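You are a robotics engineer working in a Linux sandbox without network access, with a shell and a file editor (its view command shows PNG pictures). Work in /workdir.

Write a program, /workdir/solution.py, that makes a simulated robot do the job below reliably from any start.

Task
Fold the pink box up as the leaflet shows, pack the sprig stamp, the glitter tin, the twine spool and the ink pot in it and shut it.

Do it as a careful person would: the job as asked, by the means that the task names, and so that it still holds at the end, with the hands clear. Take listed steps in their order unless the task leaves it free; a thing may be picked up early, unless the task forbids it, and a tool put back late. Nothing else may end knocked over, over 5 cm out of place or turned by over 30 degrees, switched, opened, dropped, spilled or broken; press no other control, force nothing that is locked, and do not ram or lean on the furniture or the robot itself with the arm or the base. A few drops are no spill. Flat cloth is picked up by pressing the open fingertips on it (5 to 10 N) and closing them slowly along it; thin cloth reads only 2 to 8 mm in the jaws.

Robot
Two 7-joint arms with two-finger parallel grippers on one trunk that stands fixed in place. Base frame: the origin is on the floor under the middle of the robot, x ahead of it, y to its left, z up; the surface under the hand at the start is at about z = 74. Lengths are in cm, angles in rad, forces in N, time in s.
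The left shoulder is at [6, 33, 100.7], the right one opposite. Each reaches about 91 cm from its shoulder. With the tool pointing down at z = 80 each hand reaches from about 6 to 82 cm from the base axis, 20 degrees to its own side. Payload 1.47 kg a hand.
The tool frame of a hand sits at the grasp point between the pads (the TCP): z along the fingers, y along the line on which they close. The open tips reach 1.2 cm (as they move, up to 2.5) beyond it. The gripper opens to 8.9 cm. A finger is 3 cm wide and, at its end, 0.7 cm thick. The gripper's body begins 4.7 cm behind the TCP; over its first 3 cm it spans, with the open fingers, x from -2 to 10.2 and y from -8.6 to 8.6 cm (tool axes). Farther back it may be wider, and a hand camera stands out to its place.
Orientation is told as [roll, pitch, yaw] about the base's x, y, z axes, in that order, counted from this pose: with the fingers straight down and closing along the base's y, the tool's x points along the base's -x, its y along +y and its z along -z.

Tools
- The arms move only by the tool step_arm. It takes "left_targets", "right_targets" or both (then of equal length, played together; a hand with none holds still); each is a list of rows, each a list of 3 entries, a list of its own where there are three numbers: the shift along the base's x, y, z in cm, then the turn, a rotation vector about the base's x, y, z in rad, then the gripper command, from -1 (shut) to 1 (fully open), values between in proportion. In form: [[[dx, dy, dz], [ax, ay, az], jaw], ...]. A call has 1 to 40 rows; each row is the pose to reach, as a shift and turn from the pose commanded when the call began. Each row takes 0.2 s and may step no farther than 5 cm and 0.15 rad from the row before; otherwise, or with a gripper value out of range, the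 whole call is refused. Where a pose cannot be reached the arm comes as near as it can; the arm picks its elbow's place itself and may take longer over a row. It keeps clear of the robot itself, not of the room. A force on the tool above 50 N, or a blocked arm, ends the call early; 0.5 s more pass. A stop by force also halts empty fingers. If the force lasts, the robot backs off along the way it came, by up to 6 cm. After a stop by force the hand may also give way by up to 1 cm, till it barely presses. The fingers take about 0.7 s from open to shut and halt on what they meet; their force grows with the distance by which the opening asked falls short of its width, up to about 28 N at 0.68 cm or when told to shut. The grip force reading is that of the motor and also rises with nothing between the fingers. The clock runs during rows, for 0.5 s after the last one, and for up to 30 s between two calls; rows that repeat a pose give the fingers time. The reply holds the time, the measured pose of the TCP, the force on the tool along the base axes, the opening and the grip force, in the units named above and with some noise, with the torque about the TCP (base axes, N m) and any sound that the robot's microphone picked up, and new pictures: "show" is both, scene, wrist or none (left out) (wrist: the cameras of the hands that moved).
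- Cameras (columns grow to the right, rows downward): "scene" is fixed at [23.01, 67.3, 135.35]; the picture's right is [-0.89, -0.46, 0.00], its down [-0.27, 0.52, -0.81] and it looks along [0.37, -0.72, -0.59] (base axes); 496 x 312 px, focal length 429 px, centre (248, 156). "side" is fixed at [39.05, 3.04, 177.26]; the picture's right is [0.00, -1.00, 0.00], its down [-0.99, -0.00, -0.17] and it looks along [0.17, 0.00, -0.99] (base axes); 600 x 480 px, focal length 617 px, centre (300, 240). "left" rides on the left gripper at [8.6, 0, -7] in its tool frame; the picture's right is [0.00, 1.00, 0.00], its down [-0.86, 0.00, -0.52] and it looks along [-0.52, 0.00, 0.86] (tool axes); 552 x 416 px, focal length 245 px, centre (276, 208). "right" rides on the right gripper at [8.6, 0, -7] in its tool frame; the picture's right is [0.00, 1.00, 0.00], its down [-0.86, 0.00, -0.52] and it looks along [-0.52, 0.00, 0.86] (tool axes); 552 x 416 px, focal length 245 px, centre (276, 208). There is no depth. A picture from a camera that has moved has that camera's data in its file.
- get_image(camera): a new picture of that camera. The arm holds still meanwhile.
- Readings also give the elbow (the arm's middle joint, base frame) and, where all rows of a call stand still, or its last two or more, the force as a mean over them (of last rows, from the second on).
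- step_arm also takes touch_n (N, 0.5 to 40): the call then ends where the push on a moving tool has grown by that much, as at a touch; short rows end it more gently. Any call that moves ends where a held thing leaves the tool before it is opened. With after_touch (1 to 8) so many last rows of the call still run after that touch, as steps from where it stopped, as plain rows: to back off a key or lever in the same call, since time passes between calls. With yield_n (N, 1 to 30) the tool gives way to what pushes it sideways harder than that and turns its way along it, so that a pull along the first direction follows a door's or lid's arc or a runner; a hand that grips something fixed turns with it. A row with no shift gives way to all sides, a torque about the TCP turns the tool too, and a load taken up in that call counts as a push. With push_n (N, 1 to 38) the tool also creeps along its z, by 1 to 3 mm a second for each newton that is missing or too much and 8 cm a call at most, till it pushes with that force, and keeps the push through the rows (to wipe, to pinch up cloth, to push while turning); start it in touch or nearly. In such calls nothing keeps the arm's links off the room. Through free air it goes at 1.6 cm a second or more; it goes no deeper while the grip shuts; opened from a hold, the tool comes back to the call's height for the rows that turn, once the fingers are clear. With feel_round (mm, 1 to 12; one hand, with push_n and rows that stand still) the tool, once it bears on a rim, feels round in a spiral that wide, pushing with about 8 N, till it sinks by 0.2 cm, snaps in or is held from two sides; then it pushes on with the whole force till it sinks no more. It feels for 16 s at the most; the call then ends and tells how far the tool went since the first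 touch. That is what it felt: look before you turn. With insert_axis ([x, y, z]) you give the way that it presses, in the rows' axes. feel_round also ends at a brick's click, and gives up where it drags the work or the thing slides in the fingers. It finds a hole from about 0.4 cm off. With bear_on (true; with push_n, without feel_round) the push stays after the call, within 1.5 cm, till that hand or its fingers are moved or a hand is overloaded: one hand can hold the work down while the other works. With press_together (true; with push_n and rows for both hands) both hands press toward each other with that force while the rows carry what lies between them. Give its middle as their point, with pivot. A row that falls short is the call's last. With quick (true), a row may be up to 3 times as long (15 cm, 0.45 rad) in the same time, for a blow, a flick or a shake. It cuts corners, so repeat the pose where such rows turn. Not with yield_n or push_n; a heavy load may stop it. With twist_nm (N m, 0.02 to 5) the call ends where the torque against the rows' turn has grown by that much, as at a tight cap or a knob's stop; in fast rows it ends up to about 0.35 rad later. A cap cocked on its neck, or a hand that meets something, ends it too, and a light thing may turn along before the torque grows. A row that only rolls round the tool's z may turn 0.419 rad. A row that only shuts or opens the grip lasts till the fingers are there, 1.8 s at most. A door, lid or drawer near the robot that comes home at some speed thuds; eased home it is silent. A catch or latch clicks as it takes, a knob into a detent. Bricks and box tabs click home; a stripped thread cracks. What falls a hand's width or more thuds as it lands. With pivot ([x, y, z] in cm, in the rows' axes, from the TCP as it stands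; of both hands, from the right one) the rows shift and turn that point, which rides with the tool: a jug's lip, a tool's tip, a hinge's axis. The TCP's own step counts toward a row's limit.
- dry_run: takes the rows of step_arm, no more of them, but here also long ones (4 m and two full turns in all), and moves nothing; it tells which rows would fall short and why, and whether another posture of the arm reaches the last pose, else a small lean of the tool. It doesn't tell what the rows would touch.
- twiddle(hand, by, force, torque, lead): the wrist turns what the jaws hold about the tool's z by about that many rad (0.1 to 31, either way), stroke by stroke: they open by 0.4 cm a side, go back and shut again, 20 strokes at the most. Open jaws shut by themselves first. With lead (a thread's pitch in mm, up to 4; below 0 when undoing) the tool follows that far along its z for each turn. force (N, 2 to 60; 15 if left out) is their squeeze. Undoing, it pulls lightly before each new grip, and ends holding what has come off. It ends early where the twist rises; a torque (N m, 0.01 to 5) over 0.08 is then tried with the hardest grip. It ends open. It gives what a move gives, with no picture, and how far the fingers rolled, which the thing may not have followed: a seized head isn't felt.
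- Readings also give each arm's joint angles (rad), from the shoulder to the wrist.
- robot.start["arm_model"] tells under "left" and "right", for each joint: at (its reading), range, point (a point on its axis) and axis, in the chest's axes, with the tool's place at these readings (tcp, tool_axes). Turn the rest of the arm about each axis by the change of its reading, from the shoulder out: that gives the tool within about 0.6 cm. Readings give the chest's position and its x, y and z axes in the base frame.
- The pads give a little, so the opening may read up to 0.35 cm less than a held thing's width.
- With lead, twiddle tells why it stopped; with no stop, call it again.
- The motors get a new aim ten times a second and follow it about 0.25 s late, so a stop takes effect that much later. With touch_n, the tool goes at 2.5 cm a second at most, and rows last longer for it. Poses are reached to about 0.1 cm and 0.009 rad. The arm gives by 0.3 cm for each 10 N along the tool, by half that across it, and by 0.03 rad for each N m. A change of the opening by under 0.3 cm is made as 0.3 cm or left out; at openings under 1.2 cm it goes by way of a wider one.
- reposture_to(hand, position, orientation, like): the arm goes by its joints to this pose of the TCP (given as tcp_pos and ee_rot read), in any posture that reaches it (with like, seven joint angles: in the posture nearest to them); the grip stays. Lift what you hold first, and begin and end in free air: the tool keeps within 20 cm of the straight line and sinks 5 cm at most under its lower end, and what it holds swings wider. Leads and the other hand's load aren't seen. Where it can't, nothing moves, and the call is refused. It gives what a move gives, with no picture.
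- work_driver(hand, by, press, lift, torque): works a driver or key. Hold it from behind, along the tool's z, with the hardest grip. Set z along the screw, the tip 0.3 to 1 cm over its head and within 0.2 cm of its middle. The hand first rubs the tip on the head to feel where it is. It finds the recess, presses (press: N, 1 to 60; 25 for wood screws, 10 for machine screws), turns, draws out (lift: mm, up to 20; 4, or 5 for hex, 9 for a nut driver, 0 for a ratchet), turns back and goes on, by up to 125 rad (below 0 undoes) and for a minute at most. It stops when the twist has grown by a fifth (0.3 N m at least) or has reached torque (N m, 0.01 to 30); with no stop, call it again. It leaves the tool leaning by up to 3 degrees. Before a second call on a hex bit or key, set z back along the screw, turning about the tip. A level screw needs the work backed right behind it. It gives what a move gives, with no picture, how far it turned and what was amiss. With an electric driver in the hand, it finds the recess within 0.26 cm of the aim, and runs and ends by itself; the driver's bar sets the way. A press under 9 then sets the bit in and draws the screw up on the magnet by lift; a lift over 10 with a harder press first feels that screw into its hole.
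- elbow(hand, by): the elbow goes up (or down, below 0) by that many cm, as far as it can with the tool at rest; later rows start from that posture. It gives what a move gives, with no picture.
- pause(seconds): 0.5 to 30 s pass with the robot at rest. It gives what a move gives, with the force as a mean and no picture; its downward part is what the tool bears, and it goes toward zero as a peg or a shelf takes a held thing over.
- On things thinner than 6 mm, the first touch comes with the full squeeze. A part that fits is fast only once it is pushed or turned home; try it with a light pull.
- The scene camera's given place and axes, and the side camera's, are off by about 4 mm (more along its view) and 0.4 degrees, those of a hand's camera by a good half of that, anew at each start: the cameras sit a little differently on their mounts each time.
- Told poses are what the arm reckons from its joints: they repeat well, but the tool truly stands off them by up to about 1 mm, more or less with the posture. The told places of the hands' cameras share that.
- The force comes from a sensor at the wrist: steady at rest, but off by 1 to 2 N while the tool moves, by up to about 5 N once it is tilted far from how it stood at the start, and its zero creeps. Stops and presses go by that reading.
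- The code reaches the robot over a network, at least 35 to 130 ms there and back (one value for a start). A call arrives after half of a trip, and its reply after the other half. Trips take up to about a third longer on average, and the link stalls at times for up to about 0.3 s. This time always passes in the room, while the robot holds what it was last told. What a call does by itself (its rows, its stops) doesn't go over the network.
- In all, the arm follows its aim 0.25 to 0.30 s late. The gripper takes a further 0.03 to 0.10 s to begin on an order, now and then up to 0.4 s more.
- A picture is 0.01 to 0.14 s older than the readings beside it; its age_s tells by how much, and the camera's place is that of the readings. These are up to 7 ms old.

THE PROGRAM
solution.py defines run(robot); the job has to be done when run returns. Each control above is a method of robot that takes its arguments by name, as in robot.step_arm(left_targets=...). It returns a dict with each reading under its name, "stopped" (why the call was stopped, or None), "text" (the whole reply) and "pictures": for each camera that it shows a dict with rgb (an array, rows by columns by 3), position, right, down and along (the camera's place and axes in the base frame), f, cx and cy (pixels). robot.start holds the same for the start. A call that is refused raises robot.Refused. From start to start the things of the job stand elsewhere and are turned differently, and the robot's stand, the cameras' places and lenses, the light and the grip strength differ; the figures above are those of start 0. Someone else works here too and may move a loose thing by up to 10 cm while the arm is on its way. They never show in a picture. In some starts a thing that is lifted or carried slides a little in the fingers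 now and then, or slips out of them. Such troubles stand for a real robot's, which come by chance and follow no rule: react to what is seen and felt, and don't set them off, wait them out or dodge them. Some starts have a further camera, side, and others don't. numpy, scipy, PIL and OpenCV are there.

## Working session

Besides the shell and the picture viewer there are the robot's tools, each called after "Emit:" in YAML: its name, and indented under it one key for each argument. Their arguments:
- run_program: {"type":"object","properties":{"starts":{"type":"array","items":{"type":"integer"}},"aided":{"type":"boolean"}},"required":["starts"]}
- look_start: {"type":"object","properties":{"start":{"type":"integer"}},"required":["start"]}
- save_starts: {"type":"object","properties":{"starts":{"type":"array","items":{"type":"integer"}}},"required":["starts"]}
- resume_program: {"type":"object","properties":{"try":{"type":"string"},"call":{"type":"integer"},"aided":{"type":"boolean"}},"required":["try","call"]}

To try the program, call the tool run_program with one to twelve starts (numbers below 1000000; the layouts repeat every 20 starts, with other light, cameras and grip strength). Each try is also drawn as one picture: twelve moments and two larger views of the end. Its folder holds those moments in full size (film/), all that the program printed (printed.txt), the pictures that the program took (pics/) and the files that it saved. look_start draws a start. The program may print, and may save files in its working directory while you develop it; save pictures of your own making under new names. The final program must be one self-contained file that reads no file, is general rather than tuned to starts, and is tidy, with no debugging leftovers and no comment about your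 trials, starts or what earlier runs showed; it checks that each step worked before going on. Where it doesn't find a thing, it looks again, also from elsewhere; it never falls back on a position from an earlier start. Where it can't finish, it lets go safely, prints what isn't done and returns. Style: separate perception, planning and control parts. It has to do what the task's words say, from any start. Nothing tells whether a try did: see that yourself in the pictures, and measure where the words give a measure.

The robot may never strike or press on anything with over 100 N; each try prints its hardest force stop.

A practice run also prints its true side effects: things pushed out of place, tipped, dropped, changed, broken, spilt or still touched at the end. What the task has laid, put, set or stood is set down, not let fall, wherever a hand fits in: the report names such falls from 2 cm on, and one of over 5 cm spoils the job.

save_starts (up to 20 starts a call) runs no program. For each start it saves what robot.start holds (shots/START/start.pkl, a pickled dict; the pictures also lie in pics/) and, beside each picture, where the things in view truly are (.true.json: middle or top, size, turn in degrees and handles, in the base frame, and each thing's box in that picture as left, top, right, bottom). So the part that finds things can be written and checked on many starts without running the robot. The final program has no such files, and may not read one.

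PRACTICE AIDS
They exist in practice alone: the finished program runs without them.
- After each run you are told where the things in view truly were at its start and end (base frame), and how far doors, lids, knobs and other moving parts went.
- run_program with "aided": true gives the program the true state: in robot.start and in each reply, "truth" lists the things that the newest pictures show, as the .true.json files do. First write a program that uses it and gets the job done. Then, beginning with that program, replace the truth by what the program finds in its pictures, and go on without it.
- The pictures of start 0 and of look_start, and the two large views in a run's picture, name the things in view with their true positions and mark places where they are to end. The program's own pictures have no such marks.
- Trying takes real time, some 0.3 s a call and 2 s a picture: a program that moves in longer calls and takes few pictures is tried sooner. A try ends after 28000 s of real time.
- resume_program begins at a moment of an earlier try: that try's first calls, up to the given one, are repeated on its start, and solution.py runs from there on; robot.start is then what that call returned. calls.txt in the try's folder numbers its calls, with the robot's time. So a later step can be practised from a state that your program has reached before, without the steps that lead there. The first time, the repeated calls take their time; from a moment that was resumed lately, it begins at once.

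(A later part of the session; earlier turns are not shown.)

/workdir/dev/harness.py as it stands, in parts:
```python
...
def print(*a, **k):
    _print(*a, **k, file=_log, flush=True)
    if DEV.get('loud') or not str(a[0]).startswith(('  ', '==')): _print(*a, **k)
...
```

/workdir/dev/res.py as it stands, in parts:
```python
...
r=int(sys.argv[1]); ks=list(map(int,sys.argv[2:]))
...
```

```bash
cd /workdir; cat dev/load.py dev/res.py dev/ov.py; python3 - <<'E'
import pickle,numpy as np
np.set_printoptions(precision=2,suppress=True,linewidth=200)
ST=pickle.load(open('/workdir/shots/1/start.pkl','rb')); M=ST['arm_model']
for h in M: 
    print(h); 
    for k,v in M[h].items(): print(k,np.array(v).tolist())
import glob
for f in sorted(glob.glob('runs/057_start1/v*.pkl')):
    d=pickle.load(open(f,'rb')); r=d['rd']
    print(f[-8:-4],d['n'],np.array(r['right_joint angles']),np.array(r['right_tcp_pos']).round(0),np.array(r['left_joint angles']))
E
```

```text
import glob,json,pickle,sys,time
for f in sorted(glob.glob('/workdir/src/*.py')): exec(compile(open(f).read(),f,'exec'))
np.set_printoptions(precision=2,suppress=True,linewidth=200)
from PIL import Image
def pose_of(rd,h): return Pose(np.array(rd[h+'_tcp_pos']),Rotation.from_euler('xyz',rd[h+'_ee_rot']).as_matrix()@TOOL_DOWN,max(0,rd[h+'_opening']))
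def view_of(pic,rd,name,cam): return View(pic,cam,pose_of(rd,name) if name in HANDS else None,[pose_of(rd,h) for h in HANDS if h!=name])
def truth_of(s):
    T={}
    for f in glob.glob(f'/workdir/shots/{s}/pics/*.true.json'):
        for t in json.load(open(f))['things']: T[t['name']]=t
    return T
def rundir(r): return glob.glob(f'/workdir/runs/{int(r):03d}_*')[0]
def saved(r,k,cams=None):
    S=pickle.load(open(f'{rundir(r)}/v{k:03d}.pkl','rb')); c=(cams or {}).get(S['name'])
    if c is None: c=Camera(); c.mount,c.white=S['cams'][S['name']]
    S['view']=view_of(S['pic'],S['rd'],S['name'],c); S['box']=Box(*S['box'])
    if S['room']:
        lf=Leaflet(0,0,0); lf.origin,lf.axes=S['room'][1:]; S['room']=Room(*S['room'][0],lf)
    return S
def overlay(view,pic,box=None,room=None,items=(),k=2):
    im=cv2.resize(np.asarray(pic['rgb'],np.uint8),None,fx=k,fy=k,interpolation=cv2.INTER_CUBIC)
    m=cv2.resize(view.clear.astype(np.uint8),None,fx=k,fy=k,interpolation=0); cv2.drawContours(im,cv2.findContours(m,cv2.RETR_LIST,2)[0],-1,(255,255,0),1)
    eye,ax=view.placement()
    def poly(P,c):
        for a,b in zip(P,np.roll(P,-1,0)):
            q=a+(b-a)*np.linspace(0,1,12)[:,None]; q=q[(q-eye)@ax[:,2]>1]
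            if len(q)>1: cv2.polylines(im,[np.round(((view.pixels(q)+.5)*k-.5)*8).astype(np.int32)],False,c,1,cv2.LINE_AA,3)
    if box:
        for P in box.outlines(eye).values(): poly(P,(0,60,255))
    if room: poly(room.leaflet.board(),(0,160,0))
    for s in items:
        P=footprint(ITEMS[s.name],s.yaw)+s.position+UP*ITEMS[s.name].height; poly(P[cv2.convexHull(view.pixels(P).astype(np.float32),returnPoints=False).ravel()],(0,160,0))
    return im
def sheet(ims,cols,w,out='/workdir/v/m.png',labels=None):
    ims=[cv2.resize(i,(w,int(w*416/552)),interpolation=cv2.INTER_AREA) for i in ims]
    for i,l in zip(ims,labels or []): cv2.putText(i,str(l),(4,18),0,.6,(255,255,0),2)
    ims+=[ims[0]*0]*(-len(ims)%cols)
    Image.fromarray(np.vstack([np.hstack(ims[i:i+cols]) for i in range(0,len(ims),cols)])).save(out)
exec(open('/workdir/dev/load.py').read())
r=int(sys.argv[1]); ks=list(map(int,sys.argv[2:]))
last=pickle.load(open(f'{rundir(r)}/s1.pkl','rb')); cams={}
for n,(m,w) in last['cams'].items(): c=cams[n]=Camera(); c.mount,c.white=m.copy(),w
box=Box(*last['box']); print(box.origin,box['yaw'])
acc={}
for k in ks:
    S=saved(r,k,cams); v=S['view']; eye=v.placement()[0]; placed=box.placements()
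    for name,flat,normal,seen in BoxFinder._edge_marks(v,box,4):
        if len(flat)<3: continue
        d=unit((flat[-1]-flat[0])*(1,1,0)); n=np.array([d[1],-d[0],0]); 
        if n@(flat.mean(0)-PANELS[name].outline.mean(0))<0: n=-n
        g=box.to_box([v.ground(p,CARD) for p in seen]); e=box.to_box(eye)
        off=(g-flat)@n; slope=((e-flat)@n/(e[2]-0.3))
        acc.setdefault((name,tuple(n[:2].round(1))),[]).append((k,np.median(off),slope.mean(),np.linalg.norm(e-flat.mean(0))))
for key,L in acc.items(): print(f'{key[0]:15}{np.array(key[1])}',' '.join(f'{o:+.2f}({s:+.1f})' for k,o,s,d in L))
# ov.py run cols width k1 k2 ... : saved views with the box estimate that followed them
exec(open('/workdir/dev/load.py').read())
import os
r,cols,w,*ks=map(int,sys.argv[1:]); ims=[]
for k in ks:
    S=saved(r,k); b=S['box']
    for j in range(k+1,k+7):
        if not os.path.exists(f'{rundir(r)}/v{j:03d}.pkl'): break
    F=f'{rundir(r)}/f{k:03d}.pkl'
    if os.path.exists(F): b=Box(*pickle.load(open(F,'rb')))
    ims.append(overlay(S['view'],S['pic'],b if b['x'] else None,S['room'],[Item(*i) for i in S['items']]))
sheet(ims,cols,w,labels=ks)
left
at [1.27496, -0.45763, -0.8395, 2.09492, -0.34191, 1.37567, -2.58274]
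range [[-3.05433, 3.05433], [-2.02458, 2.05949], [-3.05433, 3.05433], [-0.05236, 3.15905], [-3.05433, 3.05433], [-1.65806, 3.10669], [-3.05433, 3.05433]]
point [[6.0, 33.0, 0.0], [6.0, 33.0, 0.0], [2.23, 45.38, 26.29], [6.88, 43.51, 27.83], [37.96, 27.17, 28.37], [37.96, 27.17, 28.37], [44.41, 23.14, 18.67]]
axis [[0.0, 0.0, -1.0], [0.9565, 0.2916, 0.0], [0.1288, -0.4226, -0.8971], [0.444, 0.8335, -0.3288], [-0.8321, 0.5197, 0.1936], [0.5297, 0.8482, 0.0001], [-0.0003, 0.0001, 1.0]]
slides [False, False, False, False, False, False, False]
tcp [44.41, 23.14, 3.69]
tool_axes [[-1.0, -0.0006, -0.0003], [-0.0006, 1.0, -0.0001], [0.0003, -0.0001, -1.0]]
right
at [-0.91403, 0.52185, 1.29591, 1.73992, -0.52308, 1.28788, -2.63981]
range [[-3.05433, 3.05433], [-2.02458, 2.05949], [-3.05433, 3.05433], [-0.05236, 3.15905], [-3.05433, 3.05433], [-1.65806, 3.10669], [-3.05433, 3.05433]]
point [[6.0, -33.0, 0.0], [6.0, -33.0, 0.0], [14.92, -44.57, 25.4], [19.67, -42.46, 24.69], [52.01, -29.13, 21.57], [52.01, -29.13, 21.57], [58.67, -25.47, 11.87]]
axis [[0.0, 0.0, 1.0], [0.7919, 0.6106, 0.0], [0.3043, -0.3947, 0.8669], [-0.2945, 0.8265, 0.4797], [0.8418, 0.462, -0.2793], [-0.4811, 0.8767, 0.0], [-0.0002, -0.0001, -1.0]]
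slides [False, False, False, False, False, False, False]
tcp [58.67, -25.47, -3.11]
tool_axes [[-1.0, -0.0001, 0.0002], [-0.0001, 1.0, -0.0001], [-0.0002, -0.0001, -1.0]]
v001 176 [ 1.9  -0.75 -1.54  2.56 -1.51  0.38 -0.08] [45. -8. 88.] [ 0.64  0.17 -0.4   2.14  0.09  0.84  0.14]
v002 179 [ 1.86 -1.06 -0.91  1.89 -0.68  1.99 -1.98] [ 40. -27. 110.] [ 0.89 -0.41 -0.58  1.97 -0.15  1.65 -2.61]
v003 180 [ 1.86 -1.06 -0.91  1.89 -0.68  1.99 -1.98] [ 40. -27. 110.] [ 0.89 -0.41 -0.58  1.97 -0.15  1.65 -2.61]
v004 182 [ 1.86 -1.06 -0.91  1.89 -0.68  1.99 -1.98] [ 40. -27. 110.] [ 0.66  0.2  -0.3   2.05  0.08  0.9   0.27]
v005 189 [ 1.86 -1.06 -0.91  1.89 -0.68  1.99 -1.98] [ 40. -27. 110.] [ 0.86 -0.41 -0.56  1.97 -0.14  1.65 -2.62]
v006 190 [ 1.86 -1.06 -0.91  1.89 -0.68  1.99 -1.98] [ 40. -27. 110.] [ 0.86 -0.41 -0.56  1.97 -0.14  1.65 -2.62]
v007 193 [ 2.09 -1.74 -1.45  1.75 -1.12  1.21 -2.49] [ 63. -20.  86.] [ 0.93  0.57 -0.34  1.84  1.17  0.73 -0.28]
v008 199 [ 2.39 -0.9  -1.8   1.86 -0.92  1.24  2.52] [ 56. -17.  85.] [ 0.89  0.68 -0.28  1.82  1.33  0.68 -0.46]
v009 204 [ 2.4  -0.89 -1.81  1.86 -0.91  1.23  2.5 ] [ 56. -17.  85.] [ 0.89  0.68 -0.28  1.82  1.33  0.68 -0.46]
v010 208 [ 1.4  -1.53 -1.61  2.68 -1.04  0.91  0.76] [ 39. -19.  86.] [ 0.94  0.56 -0.34  1.86  1.19  0.71 -0.28]
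v011 214 [ 2.06 -0.75 -1.56  2.3  -0.94  1.05  2.66] [ 46. -17.  85.] [ 0.88  0.67 -0.26  1.84  1.33  0.64 -0.44]
v012 219 [ 2.1  -0.3  -1.68  2.35 -0.45  0.77  2.35] [ 46. -16.  85.] [ 0.88  0.67 -0.26  1.84  1.33  0.64 -0.44]
v013 223 [ 1.64 -1.35 -1.64  2.27 -0.75  0.89  0.48] [ 51. -24.  86.] [ 0.91  0.56 -0.32  1.85  1.16  0.72 -0.28]
v014 229 [ 2.18 -0.8  -1.69  2.12 -0.89  1.09  0.99] [ 51. -17.  86.] [ 0.88  0.68 -0.27  1.83  1.32  0.67 -0.46]
v015 233 [ 2.18 -0.79 -1.7   2.12 -0.88  1.07  0.98] [ 51. -17.  86.] [ 0.87  0.68 -0.27  1.83  1.32  0.67 -0.46]
v016 237 [ 2.03 -1.25 -0.83  1.87 -0.81  2.15 -1.83] [ 40. -27. 110.] [ 0.85 -0.4  -0.55  1.97 -0.14  1.65 -2.63]
v017 238 [ 2.03 -1.25 -0.83  1.87 -0.81  2.15 -1.83] [ 40. -27. 110.] [ 0.85 -0.4  -0.55  1.97 -0.14  1.65 -2.63]
v018 240 [ 2.03 -1.25 -0.83  1.87 -0.81  2.15 -1.83] [ 40. -27. 110.] [ 0.63  0.2  -0.28  2.05  0.07  0.9   0.26]
v019 245 [ 2.03 -1.25 -0.83  1.87 -0.81  2.15 -1.83] [ 40. -27. 110.] [ 0.72 -0.38 -0.46  1.97 -0.1   1.64 -2.67]
v020 246 [ 2.03 -1.25 -0.83  1.87 -0.81  2.15 -1.83] [ 40. -27. 110.] [ 0.72 -0.38 -0.46  1.97 -0.1   1.64 -2.67]
v021 248 [ 2.03 -1.25 -0.84  1.87 -0.81  2.15 -1.83] [ 40. -27. 110.] [ 0.62  0.3  -0.3   1.92  0.11  0.94  0.26]
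v022 256 [ 2.09 -1.3  -0.81  1.86 -0.84  2.2  -1.77] [ 40. -27. 110.] [ 0.72 -0.37 -0.46  1.96 -0.1   1.64 -2.67]
v023 257 [ 2.09 -1.3  -0.81  1.86 -0.84  2.2  -1.77] [ 40. -27. 110.] [ 0.72 -0.37 -0.46  1.96 -0.1   1.64 -2.67]
v024 259 [ 2.09 -1.3  -0.81  1.86 -0.84  2.2  -1.77] [ 40. -27. 110.] [ 0.72 -0.37 -0.46  1.96 -0.1   1.64 -2.67]
v025 260 [ 2.09 -1.3  -0.81  1.86 -0.84  2.2  -1.77] [ 40. -27. 110.] [ 0.72 -0.37 -0.46  1.96 -0.1   1.64 -2.67]
v026 263 [ 2.09 -1.3  -0.81  1.86 -0.84  2.2  -1.77] [ 40. -27. 110.] [ 0.31  0.84 -0.51  1.32  0.43  1.09 -2.85]
v027 268 [ 2.09 -1.3  -0.81  1.86 -0.84  2.2  -1.77] [ 40. -27. 110.] [ 0.3   0.87 -0.5   1.35  0.45  1.03 -2.86]
v028 270 [ 2.09 -1.3  -0.81  1.86 -0.84  2.2  -1.77] [ 40. -27. 110.] [ 1.05  0.43 -0.82  2.19  0.49  0.71 -1.69]
v029 276 [ 2.09 -1.3  -0.81  1.86 -0.84  2.2  -1.77] [ 40. -27. 110.] [ 1.27 -0.56 -0.82  1.96 -0.3   1.7  -2.43]
v030 277 [ 2.09 -1.3  -0.81  1.86 -0.84  2.2  -1.77] [ 40. -27. 110.] [ 1.27 -0.56 -0.82  1.96 -0.3   1.7  -2.43]
v031 288 [ 2.08 -1.3  -0.81  1.86 -0.84  2.2  -1.77] [ 40. -27. 110.] [ 0.52  1.19 -0.98  1.12  1.45  1.02 -1.2 ]
v032 301 [ 2.08 -1.3  -0.81  1.86 -0.84  2.2  -1.77] [ 40. -27. 110.] [ 0.2  -0.32 -0.04  1.96  0.03  1.64 -2.81]
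v033 302 [ 2.08 -1.3  -0.81  1.86 -0.84  2.2  -1.77] [ 40. -27. 110.] [ 0.2  -0.32 -0.04  1.96  0.03  1.64 -2.81]
v034 305 [ 2.08 -1.3  -0.81  1.86 -0.84  2.2  -1.77] [ 40. -27. 110.] [ 0.04  0.59 -0.14  1.64  0.1   0.91 -2.68]
v035 310 [ 2.08 -1.3  -0.81  1.86 -0.84  2.2  -1.77] [ 40. -27. 110.] [ 0.05  0.64 -0.15  1.67  0.12  0.84 -2.69]
v036 312 [ 2.08 -1.3  -0.81  1.86 -0.84  2.2  -1.77] [ 40. -27. 110.] [ 0.49  0.51 -0.3   1.9   0.2   0.76 -1.5 ]
v037 318 [ 2.08 -1.3  -0.81  1.86 -0.84  2.2  -1.77] [ 40. -27. 110.] [ 0.56 -0.36 -0.33  1.97 -0.06  1.63 -2.71]
v038 319 [ 2.08 -1.3  -0.81  1.86 -0.84  2.2  -1.77] [ 40. -27. 110.] [ 0.56 -0.36 -0.33  1.97 -0.06  1.63 -2.71]
v039 322 [ 2.19 -1.59 -1.38  1.55 -1.59  1.76 -1.96] [ 66. -37.  83.] [ 0.56 -0.36 -0.34  1.97 -0.06  1.63 -2.71]
v040 327 [ 2.17 -1.63 -1.42  1.58 -1.63  1.72 -1.95] [ 66. -37.  80.] [ 0.56 -0.36 -0.34  1.97 -0.06  1.63 -2.71]
v041 329 [ 3.   -1.52 -1.52  1.79 -1.51  1.61  0.1 ] [40. 10. 80.] [ 0.56 -0.36 -0.34  1.97 -0.06  1.63 -2.71]
v042 337 [ 2.13 -1.33 -0.79  1.85 -0.85  2.24 -1.75] [ 40. -27. 110.] [ 0.56 -0.36 -0.34  1.97 -0.06  1.63 -2.71]
v043 338 [ 2.13 -1.33 -0.79  1.85 -0.85  2.24 -1.75] [ 40. -27. 110.] [ 0.56 -0.36 -0.34  1.97 -0.06  1.63 -2.71]
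v044 341 [ 1.55 -1.68 -1.35  2.28 -1.5   1.81 -1.39] [ 47. -42.  83.] [ 0.56 -0.36 -0.34  1.97 -0.06  1.63 -2.71]
v045 346 [ 1.52 -1.63 -1.45  2.3  -1.53  1.7  -1.36] [ 47. -43.  80.] [ 0.56 -0.36 -0.34  1.97 -0.06  1.63 -2.71]
v046 349 [ 2.91 -1.52 -1.51  1.9  -1.51  1.61  0.11] [40.  8. 80.] [ 0.56 -0.36 -0.34  1.97 -0.06  1.63 -2.71]
v047 355 [ 2.21 -1.41 -0.74  1.83 -0.9   2.32 -1.68] [ 40. -27. 110.] [ 0.56 -0.36 -0.34  1.97 -0.06  1.63 -2.71]
v048 356 [ 2.21 -1.41 -0.74  1.83 -0.9   2.32 -1.68] [ 40. -27. 110.] [ 0.56 -0.36 -0.34  1.97 -0.06  1.63 -2.71]
v049 358 [ 2.21 -1.41 -0.74  1.83 -0.9   2.32 -1.68] [ 40. -27. 110.] [ 0.56 -0.36 -0.34  1.97 -0.06  1.63 -2.71]
v050 359 [ 2.21 -1.41 -0.74  1.83 -0.9   2.32 -1.68] [ 40. -27. 110.] [ 0.56 -0.36 -0.34  1.97 -0.06  1.63 -2.71]
v051 361 [ 2.21 -1.41 -0.74  1.83 -0.9   2.32 -1.68] [ 40. -27. 110.] [ 0.38  0.34 -0.35  2.03  1.02  1.07 -0.62]
v052 369 [ 2.61 -1.25 -1.84  1.82 -1.09  0.81  1.09] [55.  2. 80.] [ 0.49  0.24 -0.42  2.08  0.68  0.93 -0.36]
v053 372 [ 2.75 -1.2  -1.88  1.71 -1.07  0.93  1.13] [56.  4. 80.] [ 0.33  0.34 -0.41  2.04  0.88  1.04 -0.62]
v054 378 [ 2.12 -1.33 -0.79  1.85 -0.86  2.23 -1.75] [ 40. -27. 110.] [ 0.59 -0.36 -0.36  1.97 -0.06  1.63 -2.7 ]
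v055 379 [ 2.12 -1.33 -0.79  1.85 -0.86  2.23 -1.75] [ 40. -27. 110.] [ 0.59 -0.36 -0.36  1.97 -0.06  1.63 -2.7 ]
```

```bash
cd /workdir; for r in 036 037 040 043 049; do echo "## $r"; tail -n 6 runs/${r}_*/printed.txt | cut -c1-330; done; python3 - <<'E'
import pickle,json
d=pickle.load(open('/workdir/runs/057_start1/v055.pkl','rb'))
for n,t in d['truth'].items():
    if 'wall' in n or 'lid' in n or n=='pink box': print(json.dumps(t)[:600])
E
```

```text
## 036
right_grasp_force: 0.1
right_joint angles: [0.099, 0.016, 0.229, 2.25, -0.005, 0.88, 1.993]
right_elbow: [11.38, -31.29, 129.91]
left joints allow a turn about the tool's z of: [0.873, -5.76]
chest position: [-0.02, 0.02, 100.7]
chest axes: [[1.0, 0.0, 0.0], [0.0, 1.0, 0.0], [0.0, 0.0, 1.0]]
## 037
edge 2.60 d 3.27 z 0.25 fo 12.5 fz -0.7 other [-6.3 -1.6 24.3] 
lift 10 d 3.20 z 0.67 fo 11.3 fz -1.8 other [-6.4 -1.7 24.4] 
lift 20 d 3.11 z 1.09 fo 9.4 fz -2.8 other [-6.5 -1.6 24.3] 
lift 45 d 2.09 z 2.12 fo -0.3 fz -0.4 other [-5.8 -1.1 23.5] 
    Llid_wing=4 Rback_ear=90 Lback_ear=89 Rside=89 Lside=89 inner_wall=89 | box [0.2 0.1 0.2] 173.0 0
    Llid_wing=4 Rback_ear=90 Lback_ear=89 Rside=89 Lside=89 inner_wall=89 | box [0.2 0.1 0.2] 173.0 0
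## 040
    back_wall=9 Rlid_wing=92 Rback_ear=90 Lback_ear=89 Llid_wing=33 lid_flap=94 Rside=89 Lside=89 inner_wall=91 | box [0.  0.1 1.4] 176.0 9
fold 100 d -0.03 z 3.01 fo 3.9 fz 0.3 other [-1.5  0.9 22.9] 
fold d -2.28 z 1.63 fo 1.5 fz 4.3 other [-1.4  0.9 22.8] 
    Llid_wing=149 lid_flap=94 back_wall=9 Rlid_wing=92 Rback_ear=90 Lback_ear=89 Rside=89 Lside=89 inner_wall=91 | box [0.  0.1 1.4] 176.0 9
    back_wall=9 Rlid_wing=92 Llid_wing=90 Rback_ear=90 Lback_ear=89 lid_flap=94 Rside=89 Lside=89 inner_wall=91 | box [0.  0.1 1.4] 176.0 9
    Llid_wing=90 lid_flap=94 Rlid_wing=92 back_wall=9 Lback_ear=89 Rback_ear=90 Rside=89 Lside=89 wall_top=88 | box [-0.  -0.1  0.1] 176.0 0
## 043
96 tip [-0.   -4.4   4.39] f [-2.  3. 10.] other [-0.4 -1.3  1.4] 
    lid=92 wall_top=87 lid_flap=94 inner_wall=92 front_wall=89 Rlid_wing=92 Llid_wing=90 Rside=89 Lside=89 back_wall=91 | box [ 0.1 -1.   0.1] 177.0 0
    lid=92 wall_top=87 lid_flap=94 inner_wall=92 front_wall=89 Rlid_wing=92 Llid_wing=90 Rside=89 Lside=89 back_wall=91 | box [ 0.1 -1.   0.1] 177.0 0
    lid_flap=94 wall_top=87 front_wall=89 inner_wall=92 lid=64 Rlid_wing=92 Llid_wing=90 Rside=89 Lside=89 back_wall=82 | box [ 0.1 -1.   0.1] 177.0 0
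    lid_flap=94 wall_top=87 front_wall=89 inner_wall=92 lid=64 Rlid_wing=91 Llid_wing=90 Rside=89 Lside=89 back_wall=82 | box [ 0.1 -1.   0.1] 177.0 0
    lid_flap=94 wall_top=87 front_wall=89 inner_wall=92 lid=64 Rlid_wing=91 Llid_wing=90 Rside=89 Lside=89 back_wall=82 | box [ 0.1 -1.   0.1] 177.0 0
## 049
    lid=94 back_wall=88 wall_top=86 front_wall=89 inner_wall=93 Lback_ear=91 lid_flap=86 Rback_ear=91 Rfront_ear=90 Llid_wing=89 | box [-0.2 -0.6  0.1] 176.0 0
-4 tip [0.01 3.83 4.01] f [-1.  -0.7  4.3] other [-0.4 -1.4  1.4] 
    lid=95 back_wall=88 wall_top=86 front_wall=89 inner_wall=93 Lback_ear=90 lid_flap=85 Rback_ear=90 Rfront_ear=90 Llid_wing=89 | box [-0.2 -0.5  0.1] 176.0 0
    wall_top=86 front_wall=89 inner_wall=93 lid_flap=84 Rfront_ear=90 lid=95 back_wall=87 Lback_ear=90 Rback_ear=90 Llid_wing=89 | box [-0.2 -0.1  0.1] 176.0 0
    wall_top=86 front_wall=89 inner_wall=93 lid_flap=84 Rfront_ear=90 lid=95 back_wall=87 Lback_ear=90 Rback_ear=90 Llid_wing=89 | box [-0.2 -0.1  0.1] 176.0 0
    wall_top=86 front_wall=89 inner_wall=93 lid_flap=84 Rfront_ear=90 lid=95 back_wall=87 Lback_ear=90 Rback_ear=90 Llid_wing=89 | box [-0.2 -0.1  0.1] 176.0 0
{"name": "pink box", "centre": [56.8, 8.7, 74.1], "size": [17.3, 16.3, 0.3], "yaw": 180.0, "tilt": 0, "foot_top_z": [74.0, 74.3]}
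{"name": "pink box wall top", "centre": [56.8, 16.5, 78.7], "moves": "turns", "axis": [1.0, 0.0, 0.0], "pivot": [56.8, 16.9, 78.7], "now": 77.4, "shut_open": [90.0, 0.0]}
{"name": "pink box front wall", "centre": [56.8, 16.9, 76.4], "moves": "turns", "axis": [1.0, 0.0, 0.0], "pivot": [56.8, 16.8, 74.1], "now": 89.5, "shut_open": [90.0, 0.0]}
{"name": "pink box inner wall", "centre": [56.8, 16.1, 76.6], "handles": [[56.8, 16.1, 75.2]], "moves": "turns", "axis": [1.0, 0.0, 0.0], "pivot": [56.8, 16.2, 78.8], "now": 101.5, "shut_open": [90.0, 0.0]}
{"name": "pink box right lid wing", "centre": [48.7, 8.2, 76.7], "handles": [[48.7, 9.2, 75.5]], "moves": "turns", "axis": [0.0, -1.0, 0.03], "pivot": [48.6, 8.0, 78.4], "now": 90.9, "shut_open": [90.0, 0.0]}
{"name": "pink box lid flap", "centre": [56.8, 15.7, 76.4], "handles": [[56.8, 15.7, 75.3]], "moves": "turns", "axis": [-1.0, 0.0, 0.0], "pivot": [56.8, 15.6, 78.2], "now": 85.3, "shut_open": [90.0, 0.0]}
{"name": "pink box lid", "centre": [56.8, 8.0, 78.4], "moves": "turns", "axis": [-1.0, 0.0, 0.0], "pivot": [56.8, 0.3, 78.6], "now": 94.4, "shut_open": [90.0, 0.0]}
```

```bash
cd /workdir; grep -n "def back_wall" -A16 dev/lib0.py dev/e1[789].py | cut -c1-260 | head -40; grep -n "back_wall=" runs/041_*/printed.txt | cut -c1-140 | head; sed -n '248,256p' runs/057_start1/calls.txt | cut -c1-200
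```

```text
dev/lib0.py:395:def back_wall(l):
dev/lib0.py-396-    L = l.L; pinch_front(l)
dev/lib0.py-397-    W = lambda be, ln, s=13.6: wedge_pose(l, 0, *lid_pt(be, 0, s), ln)
dev/lib0.py-398-    over(l, L, wedge_pose(l, 0, 31, 9)); l.go(L, [wedge_pose(l, 0, 31, 0.9), wedge_pose(l, 0, 26.4, 0.9)])
dev/lib0.py-399-    for seg in (range(6, 50, 5), range(50, 96, 5)):
dev/lib0.py-400-        l.go(L, [W(be, 45) for be in list(seg) + [seg[-1]] * 2]); l.st('back %d' % seg[-1], L, (0, -1, 0)); l.look()
dev/lib0.py-401-    l.wait(12)
dev/lib0.py-402-    l.go(L, [W(be, 45) for be in range(85, 40, -8)] + [W(42, 45, 17.5)]); l.look(); unpinch(l); l.refit()
dev/lib0.py-403-def lid_pose(l, be, ga, s, ln):
dev/lib0.py-404-    t = be + ga; m = A(sin(t), -cos(t)); n = A(cos(ln), -sin(ln)); up = A(sin(ln), cos(ln))
dev/lib0.py-405-    h = max(-(sg * k * n + z * up) @ m for sg in (-1, 1) for k, z in ((0.7, 0), (1.37, 0.85)))
dev/lib0.py-406-    q = lid_pt(be, ga, s, 0.15 + h)
dev/lib0.py-407-    return l.f.pose((0, q[0], q[1]), (0, -sin(ln), -cos(ln)), X, 0)
dev/lib0.py-408-def cap_pose(l, al, be=87, gap=0.1, over_=0.0):
dev/lib0.py-409-    """rear finger behind the back wall, front finger on the lid (al above horizontal)"""
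dev/lib0.py-410-    H = A(8.17, 0.15) + 4.5 * A(cos(be), sin(be)); B = A(H[0] + 0.15 + gap, 3.3)
dev/lib0.py-411-    n = A(sin(al), cos(al)); h = (H - B) @ n + 0.15 - over_
1:    Llid_wing=90 lid_flap=94 Rlid_wing=92 back_wall=9 Rback_ear=90 Lback_ear=89 Rside=89 Lside=89 wall_top=88 | box [-0.  -0.   0.1] 176.0
25:    lid_flap=94 wall_top=86 lid=63 front_wall=89 inner_wall=93 Rfront_ear=90 Rlid_wing=92 Llid_wing=90 Rside=89 Lside=89 back_wall=81 | b
26:    lid_flap=94 wall_top=86 lid=63 front_wall=89 inner_wall=93 Rfront_ear=90 Rlid_wing=91 Llid_wing=90 Rside=89 Lside=89 back_wall=81 | b
248 638.8 s get_image
249 642.8 s step_arm
250 648.5 s step_arm
251 654.2 s step_arm
252 666.9 s pause
253 670.0 s step_arm
254 672.2 s step_arm
255 678.8 s step_arm
256 678.9 s get_image
```

```bash
cd /workdir; grep -n "back" runs/041_*/printed.txt | cut -c1-200 | sed -n 1,14p; grep -n "def under_lid" -A3 src/d_folding.py; grep -n "def wedge_pose" -A5 dev/lib0.py;  grep -n "def lid_pt" -A4 dev/lib0.py
```

```text
1:    Llid_wing=90 lid_flap=94 Rlid_wing=92 back_wall=9 Rback_ear=90 Lback_ear=89 Rside=89 Lside=89 wall_top=88 | box [-0.  -0.   0.1] 176.0 0
2:back 46 tip [-0.07 20.84 13.12] f [-0.9  0.9  0.1] other [-0.1 -2.2  1. ] 
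4:back 95 tip [-0.05  6.72 18.17] f [-0.7  0.9  0.4] other [-0.2 -1.9  1. ] 
25:    lid_flap=94 wall_top=86 lid=63 front_wall=89 inner_wall=93 Rfront_ear=90 Rlid_wing=92 Llid_wing=90 Rside=89 Lside=89 back_wall=81 | box [ 0.1 -0.1  0.1] 176.0 0
26:    lid_flap=94 wall_top=86 lid=63 front_wall=89 inner_wall=93 Rfront_ear=90 Rlid_wing=91 Llid_wing=90 Rside=89 Lside=89 back_wall=81 | box [ 0.1 -0.   0.1] 176.0 0
305:def under_lid(box, back, along=13.6):
306-    return wedge(box, (0, *on_lid(back, 0, along)))
307-
308-
350:def wedge_pose(l, u, v, z, lean=45, w=8.89): return l.f.pose((u, v, z), (0, -sin(lean), -cos(lean)), X, w, (0, -1, 0))
351-def float_lid(l, top=27):
352-    F, L = l.F, l.L
353-    z = (0, sin(12), -cos(12)); over(l, F, l.f.pose((0, 4, 9), z, X)); press(l, F, 0, 4, z, N=15)
354-    s = Leaf(l, L, (0, 8.17), (0, 1), 23.5, X); s.come(); l.refit(L)
355-    s.lift(top, 0.35, 0.6, 0.4); l.look(); l.wait(3)
386:def lid_pt(be, ga, s, off=0.15):
387-    t = be + ga
388-    return A(8.17, 0.15) + 4.5 * A(cos(be), sin(be)) + s * A(cos(t), sin(t)) + off * A(sin(t), -cos(t))
389-def pinch_front(l, w=0.25):
390-    F = l.F; P = lambda *a, **k: rock_pose(l, *a, **k)
```

```bash
cd /workdir; sed -n 2,8p runs/041_*/printed.txt | cut -c1-200; python3 dev/ov.py 57 2 552 22 23
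```

```text
back 46 tip [-0.07 20.84 13.12] f [-0.9  0.9  0.1] other [-0.1 -2.2  1. ] 
    wall_top=88 inner_wall=93 front_wall=90 lid_flap=94 Rfront_ear=90 Lfront_ear=90 lid=11 Rlid_wing=92 Llid_wing=90 Rside=89 | box [0.1 0.1 0.3] 176.0 1
back 95 tip [-0.05  6.72 18.17] f [-0.7  0.9  0.4] other [-0.2 -1.9  1. ] 
    wall_top=88 inner_wall=93 front_wall=90 lid_flap=94 Rfront_ear=90 Lfront_ear=90 lid=11 Rside=89 Lside=89 Rlid_wing=92 | box [0.  0.1 0.2] 176.0 1
    wall_top=88 inner_wall=93 front_wall=90 lid_flap=94 Rfront_ear=90 Lfront_ear=90 Rside=89 Lside=89 Rlid_wing=92 | box [-0.  -0.   0.2] 176.0 0
    lid_flap=94 wall_top=86 inner_wall=93 front_wall=89 Rfront_ear=90 Lfront_ear=90 Rlid_wing=92 Llid_wing=90 Rside=89 | box [-0.  -0.   0.1] 176.0 0
guard tip [-0.05 -7.52  4.98] f [-0.5 -1.6  7. ] other [-0.4  0.1  0.3] 
```

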